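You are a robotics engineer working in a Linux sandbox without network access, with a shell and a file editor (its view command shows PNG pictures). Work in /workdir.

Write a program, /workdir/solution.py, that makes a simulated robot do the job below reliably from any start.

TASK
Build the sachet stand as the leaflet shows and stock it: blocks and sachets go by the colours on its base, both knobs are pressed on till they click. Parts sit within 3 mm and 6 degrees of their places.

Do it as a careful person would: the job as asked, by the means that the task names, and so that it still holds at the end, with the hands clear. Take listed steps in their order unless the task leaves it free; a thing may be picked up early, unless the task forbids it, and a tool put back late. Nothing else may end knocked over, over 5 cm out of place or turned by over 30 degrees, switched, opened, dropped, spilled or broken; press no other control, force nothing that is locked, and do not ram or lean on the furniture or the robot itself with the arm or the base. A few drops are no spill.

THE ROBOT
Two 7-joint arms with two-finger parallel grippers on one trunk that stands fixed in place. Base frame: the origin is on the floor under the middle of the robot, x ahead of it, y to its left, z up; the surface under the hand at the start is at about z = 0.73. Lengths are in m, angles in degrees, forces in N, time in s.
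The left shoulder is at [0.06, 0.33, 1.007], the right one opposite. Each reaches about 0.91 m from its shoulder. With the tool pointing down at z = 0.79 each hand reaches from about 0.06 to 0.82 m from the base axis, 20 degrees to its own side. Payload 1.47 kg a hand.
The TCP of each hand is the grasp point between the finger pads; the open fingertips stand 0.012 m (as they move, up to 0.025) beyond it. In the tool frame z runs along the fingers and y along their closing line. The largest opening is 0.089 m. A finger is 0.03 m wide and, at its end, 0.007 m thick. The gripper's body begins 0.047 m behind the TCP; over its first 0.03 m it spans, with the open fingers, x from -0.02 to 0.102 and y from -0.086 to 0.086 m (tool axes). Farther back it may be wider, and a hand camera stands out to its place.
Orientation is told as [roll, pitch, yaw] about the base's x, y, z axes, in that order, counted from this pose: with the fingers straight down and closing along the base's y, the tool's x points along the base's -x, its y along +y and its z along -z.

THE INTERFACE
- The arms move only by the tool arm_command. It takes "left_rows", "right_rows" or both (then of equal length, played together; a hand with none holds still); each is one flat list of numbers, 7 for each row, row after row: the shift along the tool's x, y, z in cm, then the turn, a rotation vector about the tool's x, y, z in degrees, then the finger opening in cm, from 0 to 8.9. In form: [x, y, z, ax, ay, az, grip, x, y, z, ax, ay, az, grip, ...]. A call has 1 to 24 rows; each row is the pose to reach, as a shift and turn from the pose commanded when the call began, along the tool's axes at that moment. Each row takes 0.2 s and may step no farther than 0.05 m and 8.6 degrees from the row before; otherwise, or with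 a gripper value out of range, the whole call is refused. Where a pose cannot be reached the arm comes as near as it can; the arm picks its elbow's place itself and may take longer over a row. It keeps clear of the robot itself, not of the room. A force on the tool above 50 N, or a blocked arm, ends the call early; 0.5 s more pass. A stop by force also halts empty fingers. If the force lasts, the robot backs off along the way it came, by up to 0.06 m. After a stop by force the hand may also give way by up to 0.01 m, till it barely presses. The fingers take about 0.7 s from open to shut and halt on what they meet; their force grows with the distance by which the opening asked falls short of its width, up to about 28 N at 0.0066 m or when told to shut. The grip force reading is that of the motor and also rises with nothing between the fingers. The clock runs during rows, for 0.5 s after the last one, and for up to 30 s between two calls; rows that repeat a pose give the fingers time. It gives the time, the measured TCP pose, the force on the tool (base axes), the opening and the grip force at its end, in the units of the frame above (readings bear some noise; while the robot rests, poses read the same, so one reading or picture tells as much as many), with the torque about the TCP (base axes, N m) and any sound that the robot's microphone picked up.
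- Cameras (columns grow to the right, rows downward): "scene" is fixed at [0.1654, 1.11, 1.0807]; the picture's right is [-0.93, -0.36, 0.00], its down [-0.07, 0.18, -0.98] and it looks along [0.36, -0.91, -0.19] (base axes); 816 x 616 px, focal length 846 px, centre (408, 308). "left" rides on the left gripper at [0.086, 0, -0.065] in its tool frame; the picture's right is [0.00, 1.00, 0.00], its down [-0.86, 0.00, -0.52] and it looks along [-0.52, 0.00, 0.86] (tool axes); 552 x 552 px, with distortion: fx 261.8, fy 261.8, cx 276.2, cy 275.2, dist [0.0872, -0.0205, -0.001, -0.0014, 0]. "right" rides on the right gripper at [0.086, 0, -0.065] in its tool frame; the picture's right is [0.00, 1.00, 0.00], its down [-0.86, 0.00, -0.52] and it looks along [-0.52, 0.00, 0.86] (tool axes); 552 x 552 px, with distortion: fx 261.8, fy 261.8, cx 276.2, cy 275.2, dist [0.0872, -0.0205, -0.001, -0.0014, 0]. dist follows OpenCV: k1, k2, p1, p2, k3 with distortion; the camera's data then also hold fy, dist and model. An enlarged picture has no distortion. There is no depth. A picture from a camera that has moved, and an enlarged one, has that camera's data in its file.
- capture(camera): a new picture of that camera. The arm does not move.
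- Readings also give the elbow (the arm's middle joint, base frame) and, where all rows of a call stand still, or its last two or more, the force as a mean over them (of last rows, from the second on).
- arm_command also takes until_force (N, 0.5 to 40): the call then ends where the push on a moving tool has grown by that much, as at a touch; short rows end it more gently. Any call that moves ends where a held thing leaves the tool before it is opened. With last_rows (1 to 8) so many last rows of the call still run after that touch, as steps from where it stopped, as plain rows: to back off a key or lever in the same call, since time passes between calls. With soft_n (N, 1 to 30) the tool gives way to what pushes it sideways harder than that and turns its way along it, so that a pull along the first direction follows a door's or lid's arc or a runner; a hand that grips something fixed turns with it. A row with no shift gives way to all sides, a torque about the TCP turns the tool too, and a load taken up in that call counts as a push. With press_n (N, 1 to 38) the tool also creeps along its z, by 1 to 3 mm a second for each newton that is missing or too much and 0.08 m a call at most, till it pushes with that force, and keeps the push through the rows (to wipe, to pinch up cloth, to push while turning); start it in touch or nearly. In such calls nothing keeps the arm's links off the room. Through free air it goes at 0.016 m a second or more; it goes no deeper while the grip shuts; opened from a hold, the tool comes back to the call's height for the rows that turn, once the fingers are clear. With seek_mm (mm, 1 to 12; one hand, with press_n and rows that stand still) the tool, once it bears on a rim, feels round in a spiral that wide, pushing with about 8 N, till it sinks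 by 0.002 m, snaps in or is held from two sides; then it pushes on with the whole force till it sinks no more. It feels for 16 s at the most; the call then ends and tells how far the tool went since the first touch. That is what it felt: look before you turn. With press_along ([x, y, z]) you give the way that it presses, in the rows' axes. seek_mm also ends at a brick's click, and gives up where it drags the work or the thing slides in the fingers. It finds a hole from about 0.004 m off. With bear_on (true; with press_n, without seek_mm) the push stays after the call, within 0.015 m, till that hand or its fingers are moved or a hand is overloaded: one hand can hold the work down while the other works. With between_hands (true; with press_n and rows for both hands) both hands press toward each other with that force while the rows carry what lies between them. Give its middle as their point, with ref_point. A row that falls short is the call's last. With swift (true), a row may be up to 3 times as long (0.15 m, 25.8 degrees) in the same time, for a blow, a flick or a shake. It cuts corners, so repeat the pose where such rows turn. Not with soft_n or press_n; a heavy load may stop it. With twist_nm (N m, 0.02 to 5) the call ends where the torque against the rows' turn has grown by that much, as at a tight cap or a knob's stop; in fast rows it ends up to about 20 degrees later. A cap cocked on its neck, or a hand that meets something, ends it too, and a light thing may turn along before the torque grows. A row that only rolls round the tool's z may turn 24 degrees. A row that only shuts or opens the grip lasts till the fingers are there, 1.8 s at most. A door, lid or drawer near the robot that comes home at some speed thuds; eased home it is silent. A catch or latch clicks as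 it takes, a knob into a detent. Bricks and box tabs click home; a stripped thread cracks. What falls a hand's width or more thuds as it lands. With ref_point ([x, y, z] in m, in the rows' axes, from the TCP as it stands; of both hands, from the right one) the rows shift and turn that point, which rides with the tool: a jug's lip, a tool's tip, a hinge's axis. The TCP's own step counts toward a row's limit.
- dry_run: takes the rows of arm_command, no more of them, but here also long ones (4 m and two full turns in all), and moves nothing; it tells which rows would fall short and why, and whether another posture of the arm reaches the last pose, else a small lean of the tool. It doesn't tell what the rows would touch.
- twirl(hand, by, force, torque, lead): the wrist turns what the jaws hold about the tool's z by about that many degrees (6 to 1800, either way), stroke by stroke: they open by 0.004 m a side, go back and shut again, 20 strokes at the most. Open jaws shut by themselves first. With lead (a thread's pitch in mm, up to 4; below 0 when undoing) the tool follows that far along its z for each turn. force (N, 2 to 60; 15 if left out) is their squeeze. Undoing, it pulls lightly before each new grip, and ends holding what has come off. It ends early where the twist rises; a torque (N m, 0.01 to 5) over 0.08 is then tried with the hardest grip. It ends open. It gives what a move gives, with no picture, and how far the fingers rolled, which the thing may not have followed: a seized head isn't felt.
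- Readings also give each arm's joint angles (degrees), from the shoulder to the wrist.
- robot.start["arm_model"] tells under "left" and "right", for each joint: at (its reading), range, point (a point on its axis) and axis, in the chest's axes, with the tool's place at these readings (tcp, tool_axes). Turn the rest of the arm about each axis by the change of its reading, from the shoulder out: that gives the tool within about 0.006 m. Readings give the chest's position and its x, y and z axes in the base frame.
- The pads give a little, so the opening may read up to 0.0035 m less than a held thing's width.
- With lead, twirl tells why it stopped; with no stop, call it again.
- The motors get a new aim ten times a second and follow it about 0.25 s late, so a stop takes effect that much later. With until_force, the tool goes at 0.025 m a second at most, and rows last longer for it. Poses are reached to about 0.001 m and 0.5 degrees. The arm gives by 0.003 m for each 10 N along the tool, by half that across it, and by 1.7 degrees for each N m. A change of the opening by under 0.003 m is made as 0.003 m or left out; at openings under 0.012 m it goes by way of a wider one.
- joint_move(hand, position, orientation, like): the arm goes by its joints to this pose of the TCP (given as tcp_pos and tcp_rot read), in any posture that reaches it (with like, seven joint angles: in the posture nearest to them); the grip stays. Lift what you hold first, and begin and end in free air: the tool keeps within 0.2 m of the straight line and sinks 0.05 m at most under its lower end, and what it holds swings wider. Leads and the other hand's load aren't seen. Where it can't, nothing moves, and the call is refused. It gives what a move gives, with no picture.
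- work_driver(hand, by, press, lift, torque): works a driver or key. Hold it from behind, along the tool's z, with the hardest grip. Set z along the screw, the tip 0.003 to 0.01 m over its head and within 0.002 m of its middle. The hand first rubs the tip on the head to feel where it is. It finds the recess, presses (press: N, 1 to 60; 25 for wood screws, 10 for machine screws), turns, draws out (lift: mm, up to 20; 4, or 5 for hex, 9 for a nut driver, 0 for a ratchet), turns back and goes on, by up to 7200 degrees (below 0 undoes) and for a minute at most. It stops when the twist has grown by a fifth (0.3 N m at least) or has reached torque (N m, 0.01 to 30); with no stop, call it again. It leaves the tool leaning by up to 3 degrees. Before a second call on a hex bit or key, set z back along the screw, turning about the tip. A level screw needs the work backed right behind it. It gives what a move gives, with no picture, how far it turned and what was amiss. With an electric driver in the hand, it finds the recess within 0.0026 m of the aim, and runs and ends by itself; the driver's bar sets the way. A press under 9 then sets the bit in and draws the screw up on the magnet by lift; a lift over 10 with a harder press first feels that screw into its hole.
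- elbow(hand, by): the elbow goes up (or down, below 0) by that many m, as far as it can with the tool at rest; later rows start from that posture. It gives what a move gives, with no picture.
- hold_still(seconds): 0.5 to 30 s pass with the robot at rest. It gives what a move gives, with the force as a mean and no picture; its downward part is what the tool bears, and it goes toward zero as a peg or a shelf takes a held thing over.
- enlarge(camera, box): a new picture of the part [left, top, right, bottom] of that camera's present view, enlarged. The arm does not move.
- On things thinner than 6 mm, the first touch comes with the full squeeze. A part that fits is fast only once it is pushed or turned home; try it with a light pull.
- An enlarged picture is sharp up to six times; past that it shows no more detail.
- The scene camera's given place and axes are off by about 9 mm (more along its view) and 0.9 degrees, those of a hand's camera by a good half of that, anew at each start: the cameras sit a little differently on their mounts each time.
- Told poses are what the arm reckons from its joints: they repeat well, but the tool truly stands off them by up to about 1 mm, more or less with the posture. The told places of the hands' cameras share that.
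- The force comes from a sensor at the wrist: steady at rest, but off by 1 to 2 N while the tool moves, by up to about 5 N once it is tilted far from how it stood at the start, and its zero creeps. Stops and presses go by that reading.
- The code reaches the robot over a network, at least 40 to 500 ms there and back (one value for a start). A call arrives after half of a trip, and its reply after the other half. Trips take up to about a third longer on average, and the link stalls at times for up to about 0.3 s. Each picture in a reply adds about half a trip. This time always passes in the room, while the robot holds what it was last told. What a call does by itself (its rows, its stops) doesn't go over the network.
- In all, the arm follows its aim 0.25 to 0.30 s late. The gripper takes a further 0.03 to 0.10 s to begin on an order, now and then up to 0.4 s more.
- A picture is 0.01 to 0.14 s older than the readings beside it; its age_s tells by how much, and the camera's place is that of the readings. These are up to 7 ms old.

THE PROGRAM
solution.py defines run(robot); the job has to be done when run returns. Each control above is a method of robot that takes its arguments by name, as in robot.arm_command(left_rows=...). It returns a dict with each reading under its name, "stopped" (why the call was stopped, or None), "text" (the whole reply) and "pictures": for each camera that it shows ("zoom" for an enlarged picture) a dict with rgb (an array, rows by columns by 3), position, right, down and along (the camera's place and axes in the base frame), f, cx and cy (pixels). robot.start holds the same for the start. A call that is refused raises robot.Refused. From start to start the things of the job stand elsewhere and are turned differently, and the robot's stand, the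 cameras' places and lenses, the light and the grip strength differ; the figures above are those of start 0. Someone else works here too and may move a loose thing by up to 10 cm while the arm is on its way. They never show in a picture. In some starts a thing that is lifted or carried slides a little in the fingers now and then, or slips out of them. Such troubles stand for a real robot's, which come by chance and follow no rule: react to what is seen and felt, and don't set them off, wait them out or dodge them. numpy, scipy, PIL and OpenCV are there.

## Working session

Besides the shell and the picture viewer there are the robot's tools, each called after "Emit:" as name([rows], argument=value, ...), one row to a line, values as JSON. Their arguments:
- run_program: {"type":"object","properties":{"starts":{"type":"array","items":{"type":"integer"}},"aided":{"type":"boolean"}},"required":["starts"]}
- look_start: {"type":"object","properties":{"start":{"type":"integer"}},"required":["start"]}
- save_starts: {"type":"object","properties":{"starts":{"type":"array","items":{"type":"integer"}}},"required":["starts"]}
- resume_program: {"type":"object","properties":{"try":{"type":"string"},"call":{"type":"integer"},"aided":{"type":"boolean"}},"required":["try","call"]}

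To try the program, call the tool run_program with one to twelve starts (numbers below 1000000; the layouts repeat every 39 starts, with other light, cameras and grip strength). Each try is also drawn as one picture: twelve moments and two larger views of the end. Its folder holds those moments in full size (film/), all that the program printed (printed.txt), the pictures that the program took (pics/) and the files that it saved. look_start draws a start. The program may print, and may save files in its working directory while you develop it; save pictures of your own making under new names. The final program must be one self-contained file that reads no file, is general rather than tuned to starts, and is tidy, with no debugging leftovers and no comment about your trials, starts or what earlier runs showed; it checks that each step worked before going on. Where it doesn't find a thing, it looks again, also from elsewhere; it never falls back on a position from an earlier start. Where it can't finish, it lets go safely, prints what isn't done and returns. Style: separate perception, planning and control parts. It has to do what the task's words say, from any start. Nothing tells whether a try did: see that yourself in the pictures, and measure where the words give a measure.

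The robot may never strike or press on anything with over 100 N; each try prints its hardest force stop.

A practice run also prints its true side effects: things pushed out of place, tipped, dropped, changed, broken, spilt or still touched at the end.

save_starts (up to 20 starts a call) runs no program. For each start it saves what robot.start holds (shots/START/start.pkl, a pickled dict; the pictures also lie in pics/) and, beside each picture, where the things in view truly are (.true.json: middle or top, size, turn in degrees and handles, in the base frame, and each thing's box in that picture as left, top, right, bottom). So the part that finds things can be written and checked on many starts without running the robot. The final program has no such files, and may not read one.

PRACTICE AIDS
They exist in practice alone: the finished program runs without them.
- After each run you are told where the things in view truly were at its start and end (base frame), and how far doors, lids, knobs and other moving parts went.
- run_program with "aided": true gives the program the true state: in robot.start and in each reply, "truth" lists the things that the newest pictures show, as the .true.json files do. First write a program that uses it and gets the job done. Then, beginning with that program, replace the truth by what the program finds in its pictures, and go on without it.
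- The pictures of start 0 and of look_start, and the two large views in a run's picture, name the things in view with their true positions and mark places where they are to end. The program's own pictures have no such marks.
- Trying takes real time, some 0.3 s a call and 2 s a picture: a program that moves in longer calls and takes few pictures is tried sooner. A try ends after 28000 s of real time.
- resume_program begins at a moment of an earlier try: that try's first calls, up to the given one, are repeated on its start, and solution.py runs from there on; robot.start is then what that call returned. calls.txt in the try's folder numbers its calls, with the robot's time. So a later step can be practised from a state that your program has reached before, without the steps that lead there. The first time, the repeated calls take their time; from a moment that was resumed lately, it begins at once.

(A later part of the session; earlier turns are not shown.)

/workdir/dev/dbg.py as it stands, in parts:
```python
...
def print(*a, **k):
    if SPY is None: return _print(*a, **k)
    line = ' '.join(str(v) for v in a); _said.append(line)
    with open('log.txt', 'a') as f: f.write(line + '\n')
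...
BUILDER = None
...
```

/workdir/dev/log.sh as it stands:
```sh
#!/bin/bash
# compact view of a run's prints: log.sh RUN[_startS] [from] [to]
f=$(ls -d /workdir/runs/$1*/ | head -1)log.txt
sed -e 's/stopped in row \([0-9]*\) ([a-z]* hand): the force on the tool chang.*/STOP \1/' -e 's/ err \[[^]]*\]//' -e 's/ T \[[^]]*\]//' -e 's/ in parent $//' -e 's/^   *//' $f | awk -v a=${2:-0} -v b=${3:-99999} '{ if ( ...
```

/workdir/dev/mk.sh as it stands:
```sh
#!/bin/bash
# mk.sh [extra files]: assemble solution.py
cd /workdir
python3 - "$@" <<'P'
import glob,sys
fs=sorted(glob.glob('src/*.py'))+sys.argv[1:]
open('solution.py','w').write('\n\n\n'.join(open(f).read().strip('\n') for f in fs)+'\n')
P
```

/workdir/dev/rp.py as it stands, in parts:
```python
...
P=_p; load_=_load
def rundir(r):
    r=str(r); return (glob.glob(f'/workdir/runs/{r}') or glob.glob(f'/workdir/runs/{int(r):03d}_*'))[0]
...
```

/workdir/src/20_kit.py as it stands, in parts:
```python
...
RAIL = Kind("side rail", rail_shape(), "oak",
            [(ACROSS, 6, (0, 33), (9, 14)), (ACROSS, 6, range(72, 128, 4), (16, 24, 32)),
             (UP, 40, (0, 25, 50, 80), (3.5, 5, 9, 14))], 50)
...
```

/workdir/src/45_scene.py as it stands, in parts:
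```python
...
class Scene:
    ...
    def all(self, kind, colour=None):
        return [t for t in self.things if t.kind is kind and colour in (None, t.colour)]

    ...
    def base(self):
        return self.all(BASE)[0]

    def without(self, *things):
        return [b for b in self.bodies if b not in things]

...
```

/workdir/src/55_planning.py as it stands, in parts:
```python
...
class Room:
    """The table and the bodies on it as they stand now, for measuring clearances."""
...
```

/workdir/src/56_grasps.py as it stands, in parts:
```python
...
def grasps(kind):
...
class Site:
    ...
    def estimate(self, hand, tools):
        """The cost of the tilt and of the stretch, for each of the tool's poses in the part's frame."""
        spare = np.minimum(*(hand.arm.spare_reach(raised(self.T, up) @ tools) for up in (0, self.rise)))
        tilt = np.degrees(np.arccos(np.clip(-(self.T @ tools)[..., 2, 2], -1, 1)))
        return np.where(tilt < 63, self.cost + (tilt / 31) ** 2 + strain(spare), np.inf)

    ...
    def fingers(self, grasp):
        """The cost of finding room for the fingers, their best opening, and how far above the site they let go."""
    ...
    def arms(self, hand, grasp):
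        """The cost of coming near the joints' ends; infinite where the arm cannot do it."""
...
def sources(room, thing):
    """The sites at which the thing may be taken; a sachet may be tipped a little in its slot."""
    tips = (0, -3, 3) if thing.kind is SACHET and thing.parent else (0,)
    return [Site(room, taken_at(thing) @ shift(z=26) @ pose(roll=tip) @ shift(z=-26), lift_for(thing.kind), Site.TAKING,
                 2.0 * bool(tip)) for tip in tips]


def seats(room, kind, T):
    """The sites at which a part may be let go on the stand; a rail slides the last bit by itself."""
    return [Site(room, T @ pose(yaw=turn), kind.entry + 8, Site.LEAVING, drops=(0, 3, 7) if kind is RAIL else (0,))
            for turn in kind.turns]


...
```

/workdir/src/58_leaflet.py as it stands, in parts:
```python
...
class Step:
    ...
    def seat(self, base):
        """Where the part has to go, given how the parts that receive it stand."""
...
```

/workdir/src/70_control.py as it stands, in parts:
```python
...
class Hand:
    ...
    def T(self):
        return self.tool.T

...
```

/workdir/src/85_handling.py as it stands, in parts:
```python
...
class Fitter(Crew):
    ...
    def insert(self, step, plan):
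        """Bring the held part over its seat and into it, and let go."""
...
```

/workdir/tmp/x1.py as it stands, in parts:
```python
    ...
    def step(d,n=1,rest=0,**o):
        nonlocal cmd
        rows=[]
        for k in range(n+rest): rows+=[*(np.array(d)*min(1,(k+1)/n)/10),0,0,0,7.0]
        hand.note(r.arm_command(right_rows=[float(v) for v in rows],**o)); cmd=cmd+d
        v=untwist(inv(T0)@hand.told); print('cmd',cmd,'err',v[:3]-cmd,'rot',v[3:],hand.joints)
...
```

```bash
cd /workdir; cat > tmp/opt.py <<'E'
class _D:
    def __contains__(s, k):
        u = np.random.default_rng(1000 * k + int(abs(BUILDER.scene.base.T[1, 3]) * 1000) % 997).random()
        return u < (0 if k < 3 else 0.15 if k < 9 else 0.6)
DROPS = _D()
E
dev/mk.sh dev/dbg.py tmp/opt.py; ./py -c "import solution" && echo ok
```

```text
ok
```

Emit:
run_program(starts=[0,3,4,6,7,8,9,12], aided=true)

```text
start 0: the program ran to its end; ended at 1022 s after 691 calls; force stops 0; side effects: none; picture: runs/027_start0/film.png
truly, at the start (base frame, m): stand base middle [0.587, 0.039, 0.738], turned -83.0 degrees; end board middle [0.527, 0.272, 0.816], turned 0.0 degrees; side rail middle [0.595, 0.348, 0.755], turned 0.0 degrees; end board middle [0.663, 0.272, 0.816], turned 0.0 degrees; side rail middle [0.595, 0.31, 0.755], turned 0.0 degrees; top bar middle [0.459, 0.063, 0.736], turned -82.0 degrees; drinks sign middle [0.595, 0.234, 0.758], turned 0.0 degrees; sachet block middle [0.716, -0.056, 0.748], turned 6.0 degrees; lime sachet middle [0.58, -0.235, 0.775], turned -90.0 degrees; lime sachet middle [0.682, -0.235, 0.775], turned -90.0 degrees; sachet block middle [0.455, -0.145, 0.748], turned -12.0 degrees; cherry sachet middle [0.509, -0.235, 0.775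], turned -90.0 degrees; cherry sachet middle [0.611, -0.235, 0.775], turned -90.0 degrees; sachet block middle [0.644, -0.151, 0.748], turned -3.0 degrees; plum sachet middle [0.543, -0.235, 0.775], turned -90.0 degrees; plum sachet middle [0.645, -0.235, 0.775], turned -90.0 degrees
truly, at the end (base frame, m): stand base middle [0.587, 0.039, 0.738], turned -83.0 degrees; end board middle [0.6, -0.065, 0.817], turned 7.0 degrees; side rail middle [0.629, 0.044, 0.766], turned -83.0 degrees; end board middle [0.573, 0.143, 0.817], turned -173.0 degrees; side rail middle [0.545, 0.033, 0.766], turned -83.0 degrees; top bar middle [0.586, 0.038, 0.877], turned -82.0 degrees; drinks sign middle [0.586, 0.038, 0.898], turned -82.0 degrees; sachet block middle [0.579, 0.105, 0.759], turned 8.0 degrees; lime sachet middle [0.577, 0.119, 0.786], turned -172.0 degrees; lime sachet middle [0.58, 0.092, 0.786], turned -172.0 degrees; sachet block middle [0.587, 0.039, 0.759], turned 8.0 degrees; cherry sachet middle [0.589, 0.024, 0.786], turned 8.0 degrees; cherry sachet middle [0.585, 0.052, 0.786], turned 8.0 degrees; sachet block middle [0.596, -0.027, 0.759], turned 8.0 degrees; plum sachet middle [0.595, -0.012, 0.786], turned -172.0 degrees; plum sachet middle [0.597, -0.039, 0.786], turned -173.0 degrees
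the blue sachet was dropped for practice; the end board was dropped for practice; the knob was dropped for practice; the knob was dropped for practice; the sign does not go in; the sign does not go in; END calls 691 sim 1021.9 real 1033 waiting 756 | fitted 17

start 3: the program ran to its end; ended at 620 s after 371 calls; force stops 0; side effects: none; picture: runs/027_start3/film.png
truly, at the start (base frame, m): stand base middle [0.496, -0.045, 0.738], turned -87.0 degrees; end board middle [0.427, 0.172, 0.816], turned 0.0 degrees; side rail middle [0.495, 0.248, 0.755], turned 0.0 degrees; end board middle [0.563, 0.172, 0.816], turned 0.0 degrees; side rail middle [0.495, 0.21, 0.755], turned 0.0 degrees; top bar middle [0.379, -0.057, 0.736], turned 101.0 degrees; drinks sign middle [0.495, 0.134, 0.758], turned 0.0 degrees; sachet block middle [0.65, -0.271, 0.748], turned 83.0 degrees; lime sachet middle [0.48, -0.335, 0.775], turned -90.0 degrees; lime sachet middle [0.582, -0.335, 0.775], turned -90.0 degrees; sachet block middle [0.337, -0.303, 0.748], turned 62.0 degrees; cherry sachet middle [0.409, -0.335, 0.775], turned -90.0 degrees; cherry sachet middle [0.511, -0.335, 0.775], turned -90.0 degrees; sachet block middle [0.483, -0.237, 0.748], turned 163.0 degrees; plum sachet middle [0.443, -0.335, 0.775], turned -90.0 degrees; plum sachet middle [0.545, -0.335, 0.775], turned -90.0 degrees
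truly, at the end (base frame, m): stand base middle [0.496, -0.045, 0.738], turned -87.0 degrees; end board middle [0.502, -0.15, 0.817], turned 3.0 degrees; side rail middle [0.495, 0.248, 0.755], turned 0.0 degrees; end board middle [0.491, 0.06, 0.817], turned 3.0 degrees; side rail middle [0.495, 0.21, 0.755], turned 0.0 degrees; top bar middle [0.379, -0.057, 0.736], turned 101.0 degrees; drinks sign middle [0.495, 0.134, 0.758], turned 0.0 degrees; sachet block middle [0.493, 0.022, 0.759], turned -177.0 degrees; lime sachet middle [0.494, 0.007, 0.786], turned 3.0 degrees; lime sachet middle [0.492, 0.037, 0.786], turned -177.0 degrees; sachet block middle [0.497, -0.045, 0.759], turned -177.0 degrees; cherry sachet middle [0.498, -0.06, 0.786], turned 3.0 degrees; cherry sachet middle [0.497, -0.033, 0.786], turned 3.0 degrees; sachet block middle [0.5, -0.111, 0.759], turned -177.0 degrees; plum sachet middle [0.502, -0.126, 0.786], turned 3.0 degrees; plum sachet middle [0.5, -0.098, 0.786], turned -177.0 degrees
the blue block is not where it was; the red sachet was dropped for practice; the end board was dropped for practice; Stopped: no hand can fetch the side rail.  Not done: side rail, side rail, top bar, knob, knob, sign.; END calls 371 sim 620.0 real 740 waiting 396 | fitted 11

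start 4: the program ran to its end; ended at 955 s after 667 calls; force stops 0; side effects: none; picture: runs/027_start4/film.png
truly, at the start (base frame, m): stand base middle [0.562, -0.041, 0.738], turned -90.0 degrees; end board middle [0.477, 0.172, 0.816], turned 0.0 degrees; side rail middle [0.545, 0.248, 0.755], turned 0.0 degrees; end board middle [0.613, 0.172, 0.816], turned 0.0 degrees; side rail middle [0.545, 0.21, 0.755], turned 0.0 degrees; top bar middle [0.413, -0.015, 0.736], turned -65.0 degrees; drinks sign middle [0.545, 0.134, 0.758], turned 0.0 degrees; sachet block middle [0.714, -0.255, 0.748], turned -31.0 degrees; lime sachet middle [0.53, -0.335, 0.775], turned -90.0 degrees; lime sachet middle [0.632, -0.335, 0.775], turned -90.0 degrees; sachet block middle [0.418, -0.245, 0.748], turned -160.0 degrees; cherry sachet middle [0.459, -0.335, 0.775], turned -90.0 degrees; cherry sachet middle [0.561, -0.335, 0.775], turned -90.0 degrees; sachet block middle [0.601, -0.23, 0.748], turned -17.0 degrees; plum sachet middle [0.493, -0.335, 0.775], turned -90.0 degrees; plum sachet middle [0.595, -0.335, 0.775], turned -90.0 degrees
truly, at the end (base frame, m): stand base middle [0.562, -0.041, 0.738], turned -90.0 degrees; end board middle [0.562, -0.146, 0.817], turned 0.0 degrees; side rail middle [0.603, -0.041, 0.766], turned 90.0 degrees; end board middle [0.561, 0.064, 0.817], turned 0.0 degrees; side rail middle [0.52, -0.041, 0.766], turned -90.0 degrees; top bar middle [0.562, -0.041, 0.877], turned -90.0 degrees; drinks sign middle [0.525, 0.139, 0.747], turned -16.0 degrees; sachet block middle [0.562, 0.026, 0.759], turned 0.0 degrees; lime sachet middle [0.562, 0.011, 0.786], turned 0.0 degrees; lime sachet middle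 [0.562, 0.038, 0.786], turned 0.0 degrees; sachet block middle [0.562, -0.04, 0.759], turned -179.0 degrees; cherry sachet middle [0.562, -0.025, 0.786], turned -179.0 degrees; cherry sachet middle [0.563, -0.052, 0.786], turned -179.0 degrees; sachet block middle [0.562, -0.106, 0.759], turned 0.0 degrees; plum sachet middle [0.563, -0.118, 0.786], turned 0.0 degrees; plum sachet middle [0.561, -0.094, 0.786], turned 0.0 degrees
the side rail was dropped for practice; the side rail was dropped for practice; the knob was dropped for practice; the sign was dropped for practice; Stopped: the sign is not to be found.  Not done: sign.; END calls 667 sim 954.8 real 918 waiting 645 | fitted 16

start 6: the program ran to its end; ended at 1268 s after 660 calls; force stops 0; side effects: st rail0 on the floor; picture: runs/027_start6/film.png
truly, at the start (base frame, m): stand base middle [0.552, 0.039, 0.738], turned -79.0 degrees; end board middle [0.477, 0.272, 0.816], turned 0.0 degrees; side rail middle [0.545, 0.348, 0.755], turned 0.0 degrees; end board middle [0.613, 0.272, 0.816], turned 0.0 degrees; side rail middle [0.545, 0.31, 0.755], turned 0.0 degrees; top bar middle [0.417, 0.041, 0.736], turned -85.0 degrees; drinks sign middle [0.545, 0.234, 0.758], turned 0.0 degrees; sachet block middle [0.698, -0.193, 0.748], turned -104.0 degrees; lime sachet middle [0.529, -0.235, 0.775], turned -90.0 degrees; lime sachet middle [0.631, -0.235, 0.775], turned -90.0 degrees; sachet block middle [0.382, -0.236, 0.748], turned -90.0 degrees; cherry sachet middle [0.459, -0.235, 0.775], turned -90.0 degrees; cherry sachet middle [0.561, -0.235, 0.775], turned -90.0 degrees; sachet block middle [0.561, -0.147, 0.748], turned -174.0 degrees; plum sachet middle [0.493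, -0.235, 0.775], turned -90.0 degrees; plum sachet middle [0.595, -0.235, 0.775], turned -90.0 degrees
truly, at the end (base frame, m): stand base middle [0.552, 0.039, 0.738], turned -79.0 degrees; end board middle [0.572, -0.064, 0.817], turned 11.0 degrees; end board middle [0.532, 0.142, 0.817], turned 11.0 degrees; side rail middle [0.511, 0.031, 0.766], turned -79.0 degrees; top bar middle [0.417, 0.041, 0.736], turned -85.0 degrees; drinks sign middle [0.545, 0.237, 0.758], turned 0.0 degrees; sachet block middle [0.54, 0.104, 0.759], turned 12.0 degrees; lime sachet middle [0.544, 0.089, 0.786], turned 12.0 degrees; lime sachet middle [0.538, 0.116, 0.786], turned -168.0 degrees; sachet block middle [0.552, 0.038, 0.759], turned 11.0 degrees; cherry sachet middle [0.555, 0.027, 0.786], turned 11.0 degrees; cherry sachet middle [0.549, 0.052, 0.786], turned 11.0 degrees; sachet block middle [0.565, -0.026, 0.759], turned -169.0 degrees; plum sachet middle [0.564, -0.014, 0.786], turned -169.0 degrees; plum sachet middle [0.568, -0.04, 0.786], turned -169.0 degrees; wooden knob middle [0.748, 0.113, 0.742], turned -70.0 degrees
the red sachet was dropped for practice; the end board was dropped for practice; the end board slipped out of the fingers; the end board was dropped for practice; the side rail was dropped for practice; the side rail was not between the fingers; the right arm did not get there (stopped in row 1 (left hand): the held thing left the tool; the commanded pos; the side rail slipped out of the fingers; Stopped: no hand can fetch the side rail.  Not done: side rail, top bar, knob, knob, sign.; END calls 660 sim 1267.6 real 974 waiting 712 | fitted 12

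start 7: the program ran to its end; ended at 627 s after 368 calls; force stops 0; side effects: none; picture: runs/027_start7/film.png
truly, at the start (base frame, m): stand base middle [0.62, 0.05, 0.738], turned -90.0 degrees; end board middle [0.527, 0.272, 0.816], turned 0.0 degrees; side rail middle [0.595, 0.348, 0.755], turned 0.0 degrees; end board middle [0.663, 0.272, 0.816], turned 0.0 degrees; side rail middle [0.595, 0.31, 0.755], turned 0.0 degrees; top bar middle [0.469, 0.051, 0.736], turned -107.0 degrees; drinks sign middle [0.595, 0.234, 0.758], turned 0.0 degrees; sachet block middle [0.707, -0.122, 0.748], turned -12.0 degrees; lime sachet middle [0.58, -0.235, 0.775], turned -90.0 degrees; lime sachet middle [0.682, -0.235, 0.775], turned -90.0 degrees; sachet block middle [0.44, -0.144, 0.748], turned 148.0 degrees; cherry sachet middle [0.509, -0.235, 0.775], turned -90.0 degrees; cherry sachet middle [0.611, -0.235, 0.775], turned -90.0 degrees; sachet block middle [0.565, -0.139, 0.748], turned -33.0 degrees; plum sachet middle [0.543, -0.235, 0.775], turned -90.0 degrees; plum sachet middle [0.645, -0.235, 0.775], turned -90.0 degrees
truly, at the end (base frame, m): stand base middle [0.62, 0.05, 0.738], turned -90.0 degrees; end board middle [0.62, -0.055, 0.817], turned 0.0 degrees; side rail middle [0.595, 0.348, 0.755], turned 0.0 degrees; end board middle [0.62, 0.155, 0.817], turned 0.0 degrees; side rail middle [0.595, 0.31, 0.755], turned 0.0 degrees; top bar middle [0.469, 0.051, 0.736], turned -107.0 degrees; drinks sign middle [0.595, 0.234, 0.758], turned 0.0 degrees; sachet block middle [0.62, 0.116, 0.759], turned 0.0 degrees; lime sachet middle [0.619, 0.101, 0.786], turned 0.0 degrees; lime sachet middle [0.62, 0.131,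 0.786], turned -180.0 degrees; sachet block middle [0.62, 0.05, 0.759], turned -180.0 degrees; cherry sachet middle [0.62, 0.036, 0.786], turned -179.0 degrees; cherry sachet middle [0.619, 0.063, 0.786], turned -179.0 degrees; sachet block middle [0.62, -0.016, 0.759], turned 1.0 degrees; plum sachet middle [0.621, -0.031, 0.786], turned -179.0 degrees; plum sachet middle [0.621, -0.004, 0.786], turned 1.0 degrees
the blue sachet was dropped for practice; the green sachet slipped out of the fingers; the end board was dropped for practice; Stopped: no hand can fetch the side rail.  Not done: side rail, side rail, top bar, knob, knob, sign.; END calls 368 sim 626.5 real 718 waiting 404 | fitted 11

start 8: the program ran to its end; ended at 1197 s after 767 calls; force stops 0; side effects: none; picture: runs/027_start8/film.png
truly, at the start (base frame, m): stand base middle [0.543, 0.088, 0.738], turned -90.0 degrees; end board middle [0.477, 0.322, 0.816], turned 0.0 degrees; side rail middle [0.545, 0.398, 0.755], turned 0.0 degrees; end board middle [0.613, 0.322, 0.816], turned 0.0 degrees; side rail middle [0.545, 0.36, 0.755], turned 0.0 degrees; top bar middle [0.446, 0.023, 0.736], turned -91.0 degrees; drinks sign middle [0.545, 0.284, 0.758], turned 0.0 degrees; sachet block middle [0.704, -0.107, 0.748], turned 117.0 degrees; lime sachet middle [0.53, -0.185, 0.775], turned -90.0 degrees; lime sachet middle [0.632, -0.185, 0.775], turned -90.0 degrees; sachet block middle [0.38, -0.062, 0.748], turned 82.0 degrees; cherry sachet middle [0.459, -0.185, 0.775], turned -90.0 degrees; cherry sachet middle [0.561, -0.185, 0.775], turned -90.0 degrees; sachet block middle [0.554, -0.087, 0.748], turned -8.0 degrees; plum sachet middle [0.493, -0.185,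 0.775], turned -90.0 degrees; plum sachet middle [0.595, -0.185, 0.775], turned -90.0 degrees
truly, at the end (base frame, m): stand base middle [0.543, 0.088, 0.738], turned -90.0 degrees; end board middle [0.544, -0.017, 0.817], turned 0.0 degrees; side rail middle [0.585, 0.088, 0.766], turned -90.0 degrees; end board middle [0.543, 0.193, 0.817], turned 0.0 degrees; side rail middle [0.501, 0.087, 0.766], turned -90.0 degrees; top bar middle [0.544, 0.088, 0.877], turned -90.0 degrees; drinks sign middle [0.544, 0.087, 0.898], turned 90.0 degrees; sachet block middle [0.543, 0.154, 0.759], turned -179.0 degrees; lime sachet middle [0.543, 0.139, 0.786], turned -179.0 degrees; lime sachet middle [0.543, 0.166, 0.786], turned -179.0 degrees; sachet block middle [0.543, 0.088, 0.759], turned -179.0 degrees; cherry sachet middle [0.543, 0.074, 0.786], turned 1.0 degrees; cherry sachet middle [0.542, 0.101, 0.786], turned -179.0 degrees; sachet block middle [0.543, 0.022, 0.759], turned 1.0 degrees; plum sachet middle [0.543, 0.007, 0.786], turned 1.0 degrees; plum sachet middle [0.543, 0.034, 0.786], turned 1.0 degrees
the green sachet was dropped for practice; the end board was dropped for practice; the side rail is not where it was; the side rail is not where it was; the side rail was dropped for practice; the top bar was dropped for practice; the knob was dropped for practice; the knob was dropped for practice; the sign was not between the fingers; the sign has turned in the fingers; END calls 767 sim 1197.2 real 1106 waiting 771 | fitted 17

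start 9: the program ran to its end; ended at 735 s after 441 calls; force stops 0; side effects: none; picture: runs/027_start9/film.png
truly, at the start (base frame, m): stand base middle [0.605, -0.089, 0.738], turned -88.0 degrees; end board middle [0.527, 0.122, 0.816], turned 0.0 degrees; side rail middle [0.595, 0.198, 0.755], turned 0.0 degrees; end board middle [0.663, 0.122, 0.816], turned 0.0 degrees; side rail middle [0.595, 0.16, 0.755], turned 0.0 degrees; top bar middle [0.468, -0.074, 0.736], turned -87.0 degrees; drinks sign middle [0.595, 0.084, 0.758], turned 0.0 degrees; sachet block middle [0.742, -0.28, 0.748], turned 107.0 degrees; lime sachet middle [0.58, -0.385, 0.775], turned -90.0 degrees; lime sachet middle [0.682, -0.385, 0.775], turned -90.0 degrees; sachet block middle [0.481, -0.281, 0.748], turned -10.0 degrees; cherry sachet middle [0.509, -0.385, 0.775], turned -90.0 degrees; cherry sachet middle [0.611, -0.385, 0.775], turned -90.0 degrees; sachet block middle [0.646, -0.285, 0.748], turned 6.0 degrees; plum sachet middle [0.543, -0.385, 0.775], turned -90.0 degrees; plum sachet middle [0.645, -0.385, 0.775], turned -90.0 degrees
truly, at the end (base frame, m): stand base middle [0.605, -0.089, 0.738], turned -88.0 degrees; end board middle [0.602, 0.016, 0.817], turned 2.0 degrees; side rail middle [0.595, 0.198, 0.755], turned 0.0 degrees; end board middle [0.609, -0.194, 0.817], turned 2.0 degrees; side rail middle [0.595, 0.16, 0.755], turned 0.0 degrees; top bar middle [0.468, -0.074, 0.736], turned -87.0 degrees; drinks sign middle [0.595, 0.081, 0.758], turned 0.0 degrees; sachet block middle [0.603, -0.023, 0.759], turned -177.0 degrees; lime sachet middle [0.604, -0.038, 0.786], turned 3.0 degrees; lime sachet middle [0.602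, -0.011, 0.786], turned 3.0 degrees; sachet block middle [0.605, -0.089, 0.759], turned 2.0 degrees; cherry sachet middle [0.606, -0.101, 0.786], turned 3.0 degrees; cherry sachet middle [0.605, -0.075, 0.786], turned 2.0 degrees; sachet block middle [0.608, -0.155, 0.759], turned -178.0 degrees; plum sachet middle [0.608, -0.171, 0.786], turned 2.0 degrees; plum sachet middle [0.608, -0.143, 0.786], turned -178.0 degrees
the blue sachet was dropped for practice; the end board was dropped for practice; the end board was dropped for practice; Stopped: no hand can fetch the side rail.  Not done: side rail, side rail, top bar, knob, knob, sign.; END calls 441 sim 735.1 real 811 waiting 483 | fitted 11

start 12: the program ran to its end; ended at 656 s after 432 calls; force stops 0; side effects: none; picture: runs/027_start12/film.png
truly, at the start (base frame, m): stand base middle [0.622, -0.016, 0.738], turned -87.0 degrees; end board middle [0.527, 0.222, 0.816], turned 0.0 degrees; side rail middle [0.595, 0.298, 0.755], turned 0.0 degrees; end board middle [0.663, 0.222, 0.816], turned 0.0 degrees; side rail middle [0.595, 0.26, 0.755], turned 0.0 degrees; top bar middle [0.474, -0.015, 0.736], turned 112.0 degrees; drinks sign middle [0.595, 0.184, 0.758], turned 0.0 degrees; sachet block middle [0.739, -0.182, 0.748], turned -111.0 degrees; lime sachet middle [0.58, -0.285, 0.775], turned -90.0 degrees; lime sachet middle [0.682, -0.285, 0.775], turned -90.0 degrees; sachet block middle [0.463, -0.19, 0.748], turned 13.0 degrees; cherry sachet middle [0.509, -0.285, 0.775], turned -90.0 degrees; cherry sachet middle [0.611, -0.285, 0.775], turned -90.0 degrees; sachet block middle [0.619, -0.194, 0.748], turned 172.0 degrees; plum sachet middle [0.543, -0.285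, 0.775], turned -90.0 degrees; plum sachet middle [0.645, -0.285, 0.775], turned -90.0 degrees
truly, at the end (base frame, m): stand base middle [0.622, -0.016, 0.738], turned -87.0 degrees; end board middle [0.627, -0.121, 0.817], turned 3.0 degrees; side rail middle [0.622, 0.204, 0.754], turned -3.0 degrees; end board middle [0.617, 0.088, 0.817], turned 3.0 degrees; side rail middle [0.664, -0.014, 0.766], turned -87.0 degrees; top bar middle [0.474, -0.015, 0.736], turned 112.0 degrees; drinks sign middle [0.595, 0.181, 0.758], turned 0.0 degrees; sachet block middle [0.619, 0.05, 0.759], turned 3.0 degrees; lime sachet middle [0.62, 0.035, 0.786], turned -177.0 degrees; lime sachet middle [0.619, 0.062, 0.786], turned -177.0 degrees; sachet block middle [0.623, -0.016, 0.759], turned 3.0 degrees; cherry sachet middle [0.623, -0.003, 0.786], turned -177.0 degrees; cherry sachet middle [0.624, -0.031, 0.786], turned 3.0 degrees; sachet block middle [0.625, -0.083, 0.759], turned -177.0 degrees; plum sachet middle [0.626, -0.098, 0.786], turned -177.0 degrees; plum sachet middle [0.626, -0.07, 0.786], turned -177.0 degrees
the blue sachet was dropped for practice; the green sachet was dropped for practice; the end board was dropped for practice; the side rail was dropped for practice; Stopped: no hand can fetch the side rail.  Not done: side rail, top bar, knob, knob, sign.; END calls 432 sim 656.2 real 636 waiting 453 | fitted 12
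```

```bash
cd /workdir; for s in 3 7 9; do echo "=== $s"; dev/log.sh 027_start$s | grep -vE "^fit_.*(identify|measure)|^(miss|low|#)" | tail -14 | cut -c1-200; ls runs/027_start$s/state* | tail -1; done
```

```text
=== 3
fit_345_recover 13.3s  True
truth [('end board', [564.0, 172.0, 816.0], {'yaw': 0.0, 'tilt': 0, 'foot_top_z': [0.735, 0.897]})] middle [562.34 173.34 814.9 ]
at (562.0 173.5 733.9 | -0.4 0.2 -180.0)
== #345 544s end board left tilt 0 w6 bite 52 at (0 0 135) z(-0.00 0.00 -1.00) open 24 cost 0.6 sites 2 (0.0s)
fit_347_locate 0.1s end_board:147/0.85 True
at (569.1 173.1 733.9 | 0.4 -0.2 180.0)
fit_349_locate 0.1s end_board:146/0.86 True
at (569.0 173.1 733.9 | -0.4 0.2 -180.0)
-- #352 562s insert left tilt 0 open/drop (18, 0) cost 0.1 (0.0s)
fit_369_inspect 0.5s base:614/0.80 end_board:373/0.89 end_board:797/0.88 red_block:169/0.92 green_block:409/0.84 blue_block:61/0.93 True
at (490.3 61.8 736.6 | -0.2 0.0 -177.0) in parent (104.8 0.1 6.6 | 0.1 -0.1 89.6)
fitted: end board
Stopped: no hand can fetch the side rail.  Not done: side rail, side rail, top bar, knob, knob, sign.
END calls 371 sim 620.0 real 740 waiting 396
runs/027_start3/state_369.pkl
=== 7
fit_344_recover 7.6s  True
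truth [('end board', [662.0, 276.0, 816.0], {'yaw': 0.0, 'tilt': 4, 'foot_top_z': [0.735, 0.897]})] middle [662.51 277.36 814.92]
at (662.5 272.4 734.1 | -0.0 -5.5 -179.8)
== #344 549s end board left tilt 4 w6 bite 52 at (0 0 135) z(-0.00 0.00 -1.00) open 24 cost 0.8 sites 2 (0.0s)
fit_346_locate 0.1s end_board:179/0.94 True
at (662.3 272.6 734.1 | 0.0 5.4 179.5)
fit_348_locate 0.1s end_board:157/0.94 True
at (662.5 272.3 734.1 | 0.0 5.5 179.8)
-- #351 567s insert left tilt 0 open/drop (18, 0) cost 0.2 (0.0s)
fit_366_inspect 0.4s base:579/0.74 end_board:343/0.84 end_board:668/0.83 red_block:185/0.90 green_block:413/0.89 blue_block:76/0.95 True
at (621.0 156.0 736.4 | -0.4 -0.0 -179.7) in parent (104.5 -0.2 6.4 | 0.2 -0.2 90.3)
fitted: end board
Stopped: no hand can fetch the side rail.  Not done: side rail, side rail, top bar, knob, knob, sign.
END calls 368 sim 626.5 real 718 waiting 404
runs/027_start7/state_366.pkl
=== 9
at (507.2 113.6 777.2 | 101.0 -6.5 31.2)
fit_404_locate 0.1s end_board:243/0.84 True
at (507.0 113.6 777.1 | 101.0 -6.6 31.2)
-- #407 647s hand_over left gives w50 bite 9 at (64 14 35) z(-0.26 -0.97 0.00), taken w6 bite 52 at (0 0 135) z(-0.00 0.00 -1.00) at (430.3 53.1 956.1 | 45.6 -31.0 35.7) (0.1s)
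fit_413_gauge 0.9s end_board:480/0.96 True
hold (-0.3 -0.3 -1.0 | -0.0 0.0 -0.3) drift (-0.1 -0.8 -0.5 | 0.0 -0.0 -0.0)
fit_416_gauge 1.1s end_board:487/0.90 True
hold (-0.3 -0.6 -1.3 | -0.1 0.3 -0.3) drift (-0.7 -1.2 -0.0 | -0.1 0.3 0.1)
-- #423 680s insert right tilt 0 open/drop (18, 0) cost 0.4 (0.1s)
fit_438_inspect 1.1s base:731/0.71 end_board:850/0.88 end_board:211/0.88 red_block:201/0.92 green_block:320/0.90 blue_block:91/0.93 True
at (600.5 16.1 736.3 | 0.1 0.1 2.2) in parent (105.0 0.2 6.3 | 0.2 0.1 -89.9)
fitted: end board
Stopped: no hand can fetch the side rail.  Not done: side rail, side rail, top bar, knob, knob, sign.
END calls 441 sim 735.1 real 811 waiting 483
runs/027_start9/state_438.pkl
```

```bash
cd /workdir; cat dev/t9.py; cat dev/rp.py; cat dev/cl.py
```

```text
from tools import *
class H:
    def __init__(s,d,side): s.side=side; s.arm=Arm(d['arm_model'][side],shift(0,0,1007))
def layout(s):
    th=json.load(open(f'shots/{s}/pics/000_scene.true.json'))['things']
    P=lambda t:pose((1000*t['centre'][0],1000*t['centre'][1],730),t['yaw'])
    g=lambda n:[P(t) for t in th if n in t['name']]
    sx,sy=g('sign')[0][:2,3]
    base=Thing(BASE,g('base')[0]); pr=Thing(PLATE_RACK,shift(sx,sy+57,730)); sr=Thing(SACHET_RACK,shift(sx,sy-469,730))
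    things=[base,pr,sr,Thing(BAR,g('bar')[0])]+[Thing(k,T,pr) for k,T in PLATE_SLOTS]+[Thing(SACHET,T,sr,c) for T,c in zip(SACHET_SLOTS,['red','blue','green']*2)]
    things+=[Thing(BLOCK,T,None,c) for T,c in zip(g('block'),['green','red','blue'])]
    K={0:[(698,126),(716,37)],1:[(820,32),(750,-126)],2:[(792,-8),(850,-238)],5:[(872,-22),(892,-204)],8:[(684,84),(662,2)],10:[(800,140),(834,-62)],13:[(808,100),(826,186)]}
    things+=[Thing(KNOB,shift(x,y,730)) for x,y in K[s]] if s in K else [Thing(KNOB,base.T@shift(x,y)) for x,y in ((-70,130),(60,170))]
    return base,things
if __name__=='__main__':
  for s in map(int,sys.argv[1:]):
    d=pickle.load(open(f'shots/{s}/start.pkl','rb')); hands=[H(d,'left'),H(d,'right')]
    base,things=layout(s); cols=['green','red','blue']
    for h,o in zip(hands,hands[::-1]): h.partner=o; h.berth=watch_pose(h.arm,base)
    jobs=[(BLOCK,c,pose((x,0,11),90)) for c,x in zip(cols,POCKETS)]+[(SACHET,c,pose((x+o,0,15),90)) for c,x in zip(cols,POCKETS) for o in(-13.5,13.5)]
    jobs+=[(BOARD,None,pose((x,0,6),90)) for x in(-105,105)]+[(RAIL,None,shift(0,y,16)) for y in(42,-42)]+[(BAR,None,shift(0,0,141))]+[(KNOB,None,shift(x,0,153)) for x in(-105,105)]+[(SIGN,None,shift(0,0,146))]
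    out=[];t0=time.time()
    for kind,c,seat in jobs:
        th=[t for t in things if t.kind is kind and t.colour==c and t.parent is not base][0]
        room=Room([t for t in things if t is not th]); W=th.world
        lift={SACHET:36}.get(kind,20)
        src=[Site(room,W,lift,Site.TAKING)]+([Site(room,W@shift(z=26)@pose(roll=r)@shift(z=-26),lift,Site.TAKING,2) for r in(-3,3)] if kind is SACHET else [])
        seats=[Site(room,base.T@seat@pose(yaw=y),kind.entry+8,Site.LEAVING,drops=(0,3,7) if kind is RAIL else (0,)) for y in kind.turns]
        p=next(plans(hands,grasps(kind),src,seats),None)
        if p is None: out.append(kind.name+':NONE')
        else:
            a=p.hand.arm; G=p.grasp.T; A=raised(p.sites[0].T,lift)@G; drop=p.sites[1].fingers(p.grasp)[2]
            r=route(a,Room(room.bodies+[Body(gripper_shape(89),p.hand.partner.berth)]),[(gripper_shape(p.grasp.width),np.eye(4)),(kind.shape,inv(G))],A,a.easy_posture(A,5),a.pulled_in(raised(p.sites[1].T,kind.entry+HOVER)@G,8))
            out.append('%s:%s%d/w%d/%.0f@%d%s[%.1f]%s'%(kind.name[-5:],p.hand.side[0],round(180-lean(G)),p.grasp.width,p.grasp.bite,G[0,3],'d%d'%drop if drop else '',p.cost,'' if r else 'NOROUTE'))
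        th.attach(base,base.T@seat)
    print(s,round(time.time()-t0),' '.join(out))
"""replay tools: from rp import *; sc,views,a,k=fitcase('011_start0',84)"""
from tools import *
exec(compile(open('/workdir/dev/dbg.py').read(),'dbg','exec'),globals())
P=_p; load_=_load
def rundir(r):
    r=str(r); return (glob.glob(f'/workdir/runs/{r}') or glob.glob(f'/workdir/runs/{int(r):03d}_*'))[0]
def fitcase(run,n,which=0):
    d=rundir(run); f=sorted(glob.glob(f'{d}/fits/fit_{n:03d}_*.pkl'))[which]
    sc,views,a,k=_load(f); _views(views,d); return sc,views,a,k,f.split('_')[-1][:-4]
def report(sc): return ' '.join('%s:%d/%.2f' % (str(b).replace(' ', '_'), b.seen, b.support) for b in sc.things if b.sought and b.seen)
if __name__=='__main__':
    ims=[]
    for n in sys.argv[2:]:
        sc,views,a,k,name=fitcase(sys.argv[1],int(n)); r=getattr(sc,name)(views,*a,**k); print(name,r,report(sc))
        ims+=[overlay(v,sc.bodies,gain=1.3) for v in views]
    sheet(ims,min(3,len(ims)) if len(ims)!=4 else 2)
"""cl.py RUN CALL : show the edge cloud and the result of recover"""
from rp import *
def show(run,n,out='tmp/m.png',go=True,top=5):
    sc,views,a,k,name=fitcase(run,n); th=a[0]; close=[v for v in views if v.focal[0]>300]
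    others=sc.without(th); t=time.time(); pts,ways=edge_cloud(close,th.tint,others); print(len(close),'views; cloud',len(pts),'%.1fs'%(time.time()-t))
    tr=pickle.load(open(f'{rundir(run)}/fits/truth_{n:03d}.pkl','rb'))
    cand=[]; pl=Scene.plausible
    def spy(s,v,t,o):
        r=pl(s,v,t,o); cand.append((2*t.matched-t.seen,'%s %s sup %.2f seen %d res %.2f up %.2f %s'%(t.middle.round(),P(t.world).split('|')[1],t.support,t.seen,resemblance(v,t,o),right_way_up(v,t,o+[t]),r))); return r
    Scene.plausible=spy
    r=sc.recover(views,th) if go else None; print(r,P(th.world),th.middle,report(sc))
    Scene.plausible=pl
    for e,l in sorted(cand,key=lambda c:-c[0])[:top]: print('    ',e,l)
    ims=[]
    for v in close[:5]:
        im=np.clip(v.rgb*1.3,0,255).astype(np.uint8)
        if r:
            for p in v.project(apply(th.world,th.shape.points)): cv2.circle(im,(int(p[0]*8),int(p[1]*8)),6,(0,255,255),-1,cv2.LINE_AA,3)
        ims.append(im)
    im=(close[0].rgb*0.6).astype(np.uint8)
    for p,z in zip(close[0].project(pts),pts[:,2]):
        c=cv2.applyColorMap(np.uint8([[np.clip((z-730)*2.5,0,255)]]),cv2.COLORMAP_JET)[0,0][::-1]
        cv2.circle(im,(int(p[0]*8),int(p[1]*8)),7,[int(x) for x in c],-1,cv2.LINE_AA,3)
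    sheet(ims+[im],3,out); return sc,close,th,pts,ways
if __name__=='__main__':
    for n in sys.argv[2:]: show(sys.argv[1],int(n))
```

```bash
cd /workdir; cat dev/tools.py | head -50; cat > dev/st.py <<'E'
"""st.py RUN CALL: load a builder state offline"""
from rp import *
def state(run,n):
    b=load_(f'{rundir(run)}/state_{n:03d}.pkl')
    return b
def listing(b):
    for t in b.scene.things: print('%-18s'%t, 'in %-14s'%(t.parent if isinstance(t.parent,Thing) else type(t.parent).__name__), P(t.world), 'LOST' if t.lost else '')
def why(b,thing,hands=None,goals=None,top=8):
    """tally of what bars the grasps at the source"""
    import collections
    room=Room(b.scene.without(thing)); site=sources(room,thing)[0]; G=grasps(thing.kind); tools=np.array([g.T for g in G])
    for h in b.hands:
        est=site.estimate(h,tools); c=collections.Counter()
        for k in np.flatnonzero(np.isfinite(est)):
            g=G[k]
            r='impossible' if not g.possible else 'fingers' if not np.isfinite(site.fingers(g)[0]) else 'arms' if not np.isfinite(site.arms(h,g)) else 'ok'
            c[(g.width,r)]+=1
        print(h.side,dict(c))
if __name__=='__main__':
    b=state(sys.argv[1],int(sys.argv[2])); listing(b)
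E
./py dev/st.py 027_start7 366; ./py dev/st.py 027_start3 369 | grep -E "rail|rack|sign"
```

```text
import glob,pickle,sys,os,json,time
def load(upto='99'):
    src=''.join(open(f).read()+'\n\n' for f in sorted(glob.glob('/workdir/src/*.py')) if os.path.basename(f)[:2]<=upto)
    return src
exec(compile(load(os.environ.get('UPTO','99')),'src','exec'),globals())
np.set_printoptions(suppress=True,linewidth=200,precision=2)
def overlay(view,bodies,scale=1,gain=1.0):
    im=cv2.resize(np.clip(view.rgb*gain,0,255).astype(np.uint8),None,fx=scale,fy=scale,interpolation=cv2.INTER_CUBIC)
    for t in trace_all([view],bodies,1.0):
        w,tr=t.match(t.offsets()[0],0.3)
        for p,k in zip(t.origin,tr):
            q=((p+.5)*scale-.5)
            cv2.circle(im,(int(q[0]*8),int(q[1]*8)),7,(0,255,255) if k>0.2 else (255,0,255),-1,cv2.LINE_AA,3)
    return im
def sheet(ims,cols,path='tmp/m.png',scale=1):
    ims=[cv2.resize(i,None,fx=scale,fy=scale,interpolation=cv2.INTER_AREA) if scale!=1 else i for i in ims]
    h=max(i.shape[0] for i in ims);w=max(i.shape[1] for i in ims);r=(len(ims)+cols-1)//cols
    M=np.zeros((h*r,w*cols,3),np.uint8)
    for k,i in enumerate(ims): M[k//cols*h:k//cols*h+i.shape[0],k%cols*w:k%cols*w+i.shape[1]]=i
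    cv2.imwrite(path,M[...,::-1])
def fit_dims(make,dims,free,views,T,others=(),widths=(0.8,0.5,0.3,0.2,0.2),spread=(5,5,0.01,0.01,0.01,5)):
    """fit named dimensions of a shape together with its pose; cameras fixed"""
    dims=dict(dims); body=Body(make(**dims),T,spread)
    for width in widths:
        for it in range(2):
            body.shape=make(**dims); rows=[];rhs=[]
            for t in trace_all(views,[body,*others],3*width,body):
                o,bb,bc=t.offsets(); ways,trust=t.match(o,width)
                eye=apply(inv(body.T),t.view.T[:3,3])
                P0=body.shape.outline(eye)[0]
                from scipy.spatial import cKDTree
                idx=cKDTree(P0).query(t.points)[1]; cols=[]
                for k in free:
                    P1=make(**{**dims,k:dims[k]+1e-4}).outline(eye)[0]
                    if len(P1)!=len(P0): P1=2*P0-make(**{**dims,k:dims[k]-1e-4}).outline(eye)[0]
                    cols.append((((P1-P0)[idx]/1e-4)*bb[:,:3]).sum(1))
                w=np.sqrt(trust)/t.width(width)/2
                rows.append(np.c_[bb,np.array(cols).T.reshape(t.count,-1)]*w[:,None]); rhs.append(ways*w)
            A=np.vstack(rows);b=np.concatenate(rhs); st=np.r_[1/np.array(spread,float)**2,np.full(len(free),.3)]
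            C=np.linalg.inv(A.T@A+np.diag(st)); g=A.T@b; g[:6]-=st[:6]*untwist(inv(body.prior)@body.T); x=C@g
            body.T=body.T@twist(x[:6])
            for k,d in zip(free,x[6:]): dims[k]+=d
    body.shape=make(**dims)
    print('pose',body.T[:3,3],heading(body.T).round(2),'lean',lean(body.T).round(2),' '.join(f'{k}={dims[k]:.2f}±{s:.2f}' for k,s in zip(free,np.sqrt(np.diag(C))[6:])))
    return dims,body
MOUNT0={'left':Frame(twist([1.89,-0.31,7.52,0.36,-0.22,-0.09])),'right':Frame(twist([-3.42,1.37,-2,-0.31,0.01,0.19]))}
def getlog(run):
    log=pickle.load(open(glob.glob(f'/workdir/runs/{run:03d}_*/log.pkl')[0],'rb')); return log
def rect(view,O,U,V,ur,vr,S,gamma=.75,tick=10):
    """rectify: image right = U, image up = V"""
base               in NoneType       (620.7 51.5 730.0 | -0.0 -0.0 90.0) 
rack of boards     in NoneType       (595.0 291.2 729.5 | -0.0 -0.0 0.0) 
sign               in rack of boards (595.3 234.9 734.5 | 0.0 0.0 0.2) 
end board          in base           (621.0 -53.7 736.0 | 0.2 0.1 -0.2) 
end board          in base           (621.0 156.0 736.4 | -0.4 -0.0 -179.7) 
side rail          in rack of boards (595.4 310.9 734.5 | -0.0 0.0 0.1) 
side rail          in rack of boards (595.2 349.2 734.5 | 0.1 -0.0 -0.1) 
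rack of sachets    in NoneType       (594.5 -234.4 731.5 | 0.2 0.0 0.1) 
red sachet         in base           (620.5 37.7 744.9 | 1.3 0.4 0.4) 
blue sachet        in base           (621.9 -27.3 744.9 | 3.4 0.1 0.5) 
green sachet       in base           (619.0 105.7 745.0 | -0.6 6.5 -179.7) 
red sachet         in base           (619.3 65.6 745.0 | 1.2 0.6 0.3) 
blue sachet        in base           (621.3 0.8 745.2 | 4.1 0.4 0.5) 
green sachet       in base           (620.7 130.4 745.2 | -2.8 0.2 0.3) 
red block          in base           (620.4 51.4 741.0 | 0.0 0.0 -179.6) 
green block        in base           (620.7 117.3 741.0 | 0.0 0.0 -179.6) 
blue block         in base           (620.9 -14.9 741.0 | -0.0 0.0 -179.8) 
top bar            in NoneType       (469.4 51.3 730.0 | -0.0 -0.0 73.2) 
knob               in NoneType       (730.8 164.9 730.0 | 0.0 -0.0 0.3) 
knob               in NoneType       (788.3 -87.8 730.0 | -0.0 -0.0 3.1) 
rack of boards     in NoneType       (493.4 191.5 729.6 | -0.0 -0.0 0.2) 
sign               in rack of boards (493.8 135.3 734.6 | -0.0 0.0 0.2) 
side rail          in rack of boards (494.0 211.5 734.6 | -0.0 -0.0 0.1) 
side rail          in rack of boards (493.3 249.4 734.6 | -0.0 -0.0 0.2) 
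rack of sachets    in NoneType       (494.8 -334.8 731.1 | -0.0 0.0 0.2) 
```

```bash
cd /workdir; cat > tmp/a.py <<'E'
import sys; sys.path.insert(0,'dev')
from st import *
import collections
b=state('027_start7',366); step=b.steps[11]
for th in b.scene.all(RAIL):
    why(b,th)
    room=Room(b.scene.without(th)); G=grasps(RAIL); tools=np.array([g.T for g in G])
    for site in seats(room,RAIL,step.seat(b.scene.base)):
        for h in b.hands:
            est=site.estimate(h,tools); c=collections.Counter()
            for k in np.flatnonzero(np.isfinite(est)):
                g=G[k]
                r='impossible' if not g.possible else 'fingers' if not np.isfinite(site.fingers(g)[0]) else 'arms' if not np.isfinite(site.arms(h,g)) else 'ok'
                c[(g.width,r)]+=1
            print('  seat',h.side,dict(c))
    break
print(P(step.seat(b.scene.base)))
E
./py tmp/a.py; for r in 0 4 8 12; do dev/log.sh 027_start$r | grep -E "^==.*rail" -A8 | grep -E "^(==|--)"; done; for r in 3 7 9; do dev/log.sh 020_start$r | grep -E "^==.*rail"; done
```

```text
left {(6, 'fingers'): 758, (6, 'arms'): 220, (6, 'ok'): 1477, (6, 'impossible'): 489}
right {(6, 'fingers'): 319, (6, 'arms'): 150, (6, 'impossible'): 1}
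  seat left {(6, 'fingers'): 2194, (6, 'impossible'): 436}
  seat right {(6, 'fingers'): 2254, (6, 'impossible'): 476}
  seat left {(6, 'fingers'): 2194, (6, 'impossible'): 436}
  seat right {(6, 'fingers'): 2254, (6, 'impossible'): 476}
(621.1 50.9 746.0 | -0.0 -0.0 111.8)
== #361 547s side rail left tilt 0 w6 bite 9 at (-33 0 56) z(-0.00 0.00 -1.00) open 24 cost 4.1 sites 2 (2.3s)
-- #368 563s insert left tilt 0 open/drop (18, 3) cost 1.4 (0.2s)
--
== #385 582s side rail left tilt 0 w6 bite 9 at (-33 0 56) z(-0.00 0.00 -1.00) open 24 cost 3.9 sites 2 (1.0s)
-- #392 596s insert left tilt 0 open/drop (18, 3) cost 1.2 (0.1s)
== #288 438s side rail left tilt 0 w6 bite 14 at (33 0 51) z(-0.00 0.00 -1.00) open 24 cost 6.2 sites 2 (6.0s)
--
== #315 474s side rail left tilt 3 w6 bite 14 at (-33 0 51) z(-0.00 0.00 -1.00) open 24 cost 7.4 sites 2 (3.1s)
-- #323 498s insert left tilt 0 open/drop (13, 7) cost 3.9 (0.1s)
--
== #342 520s side rail left tilt 0 w6 bite 9 at (33 0 56) z(-0.00 0.00 -1.00) open 24 cost 4.6 sites 2 (2.1s)
--
== #369 555s side rail left tilt 0 w40 bite 4 at (-25 23 20) z(0.00 -1.00 0.00) open 58 cost 5.9 sites 1 (2.6s)
-- #376 572s hand_over left gives w40 bite 4 at (-25 23 20) z(0.00 -1.00 0.00), taken w6 bite 9 at (33 0 56) z(-0.00 0.00 -1.00) at (446.4 19.9 999.7 | 48.0 -31.7 2.5) (1.6s)
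== #347 546s side rail left tilt 5 w6 bite 9 at (36 0 57) z(-0.09 0.00 -1.00) open 24 cost 4.7 sites 2 (8.5s)
-- #349 555s search rack of boards from [544.75 297.91 737.13] (0.0s)
-- #367 575s search side rail from [545.31 321.65 755.  ] (0.0s)
--
== #384 598s side rail left tilt 5 w6 bite 9 at (-36 0 57) z(0.09 -0.00 -1.00) open 24 cost 5.9 sites 2 (3.0s)
-- #392 620s insert left tilt 5 open/drop (18, 3) cost 1.8 (0.1s)
--
== #410 641s side rail left tilt 0 w6 bite 9 at (-33 0 56) z(-0.00 0.00 -1.00) open 24 cost 4.8 sites 2 (2.7s)
-- #413 652s search side rail from [544.96 282.45 754.97] (0.0s)
== #431 671s side rail left tilt 20 w6 bite 16 at (136 0 44) z(-0.34 0.00 -0.94) open 24 cost 8.0 sites 2 (5.2s)
--
== #460 714s side rail left tilt 0 w40 bite 4 at (25 -23 20) z(0.00 1.00 0.00) open 58 cost 5.5 sites 1 (3.5s)
-- #467 731s hand_over left gives w40 bite 4 at (25 -23 20) z(0.00 1.00 0.00), taken w6 bite 14 at (-36 0 52) z(0.09 -0.00 -1.00) at (447.2 18.6 1001.4 | 54.4 72.4 -155.0) (0.2s)
== #372 553s side rail left tilt 15 w6 bite 16 at (-135 0 45) z(0.26 -0.00 -0.97) open 24 cost 7.5 sites 2 (4.6s)
--
== #401 592s side rail left tilt 20 w6 bite 16 at (-136 0 44) z(0.34 -0.00 -0.94) open 24 cost 8.4 sites 2 (4.4s)
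-- #409 614s insert left tilt 20 open/drop (18, 0) cost 0.8 (0.2s)
== #288 457s side rail left tilt 0 bite 9 at 33 open 24/18 drop 3 cost 4.2 (2.8s)
== #314 493s side rail left tilt 0 bite 9 at 33 open 24/18 drop 3 cost 4.0 (1.1s)
== #299 473s side rail left tilt 15 bite 16 at -134 open 24/18 drop 0 cost 7.4 (5.5s)
== #323 510s side rail left tilt 5 bite 9 at -29 open 24/13 drop 3 cost 4.6 (1.1s)
```

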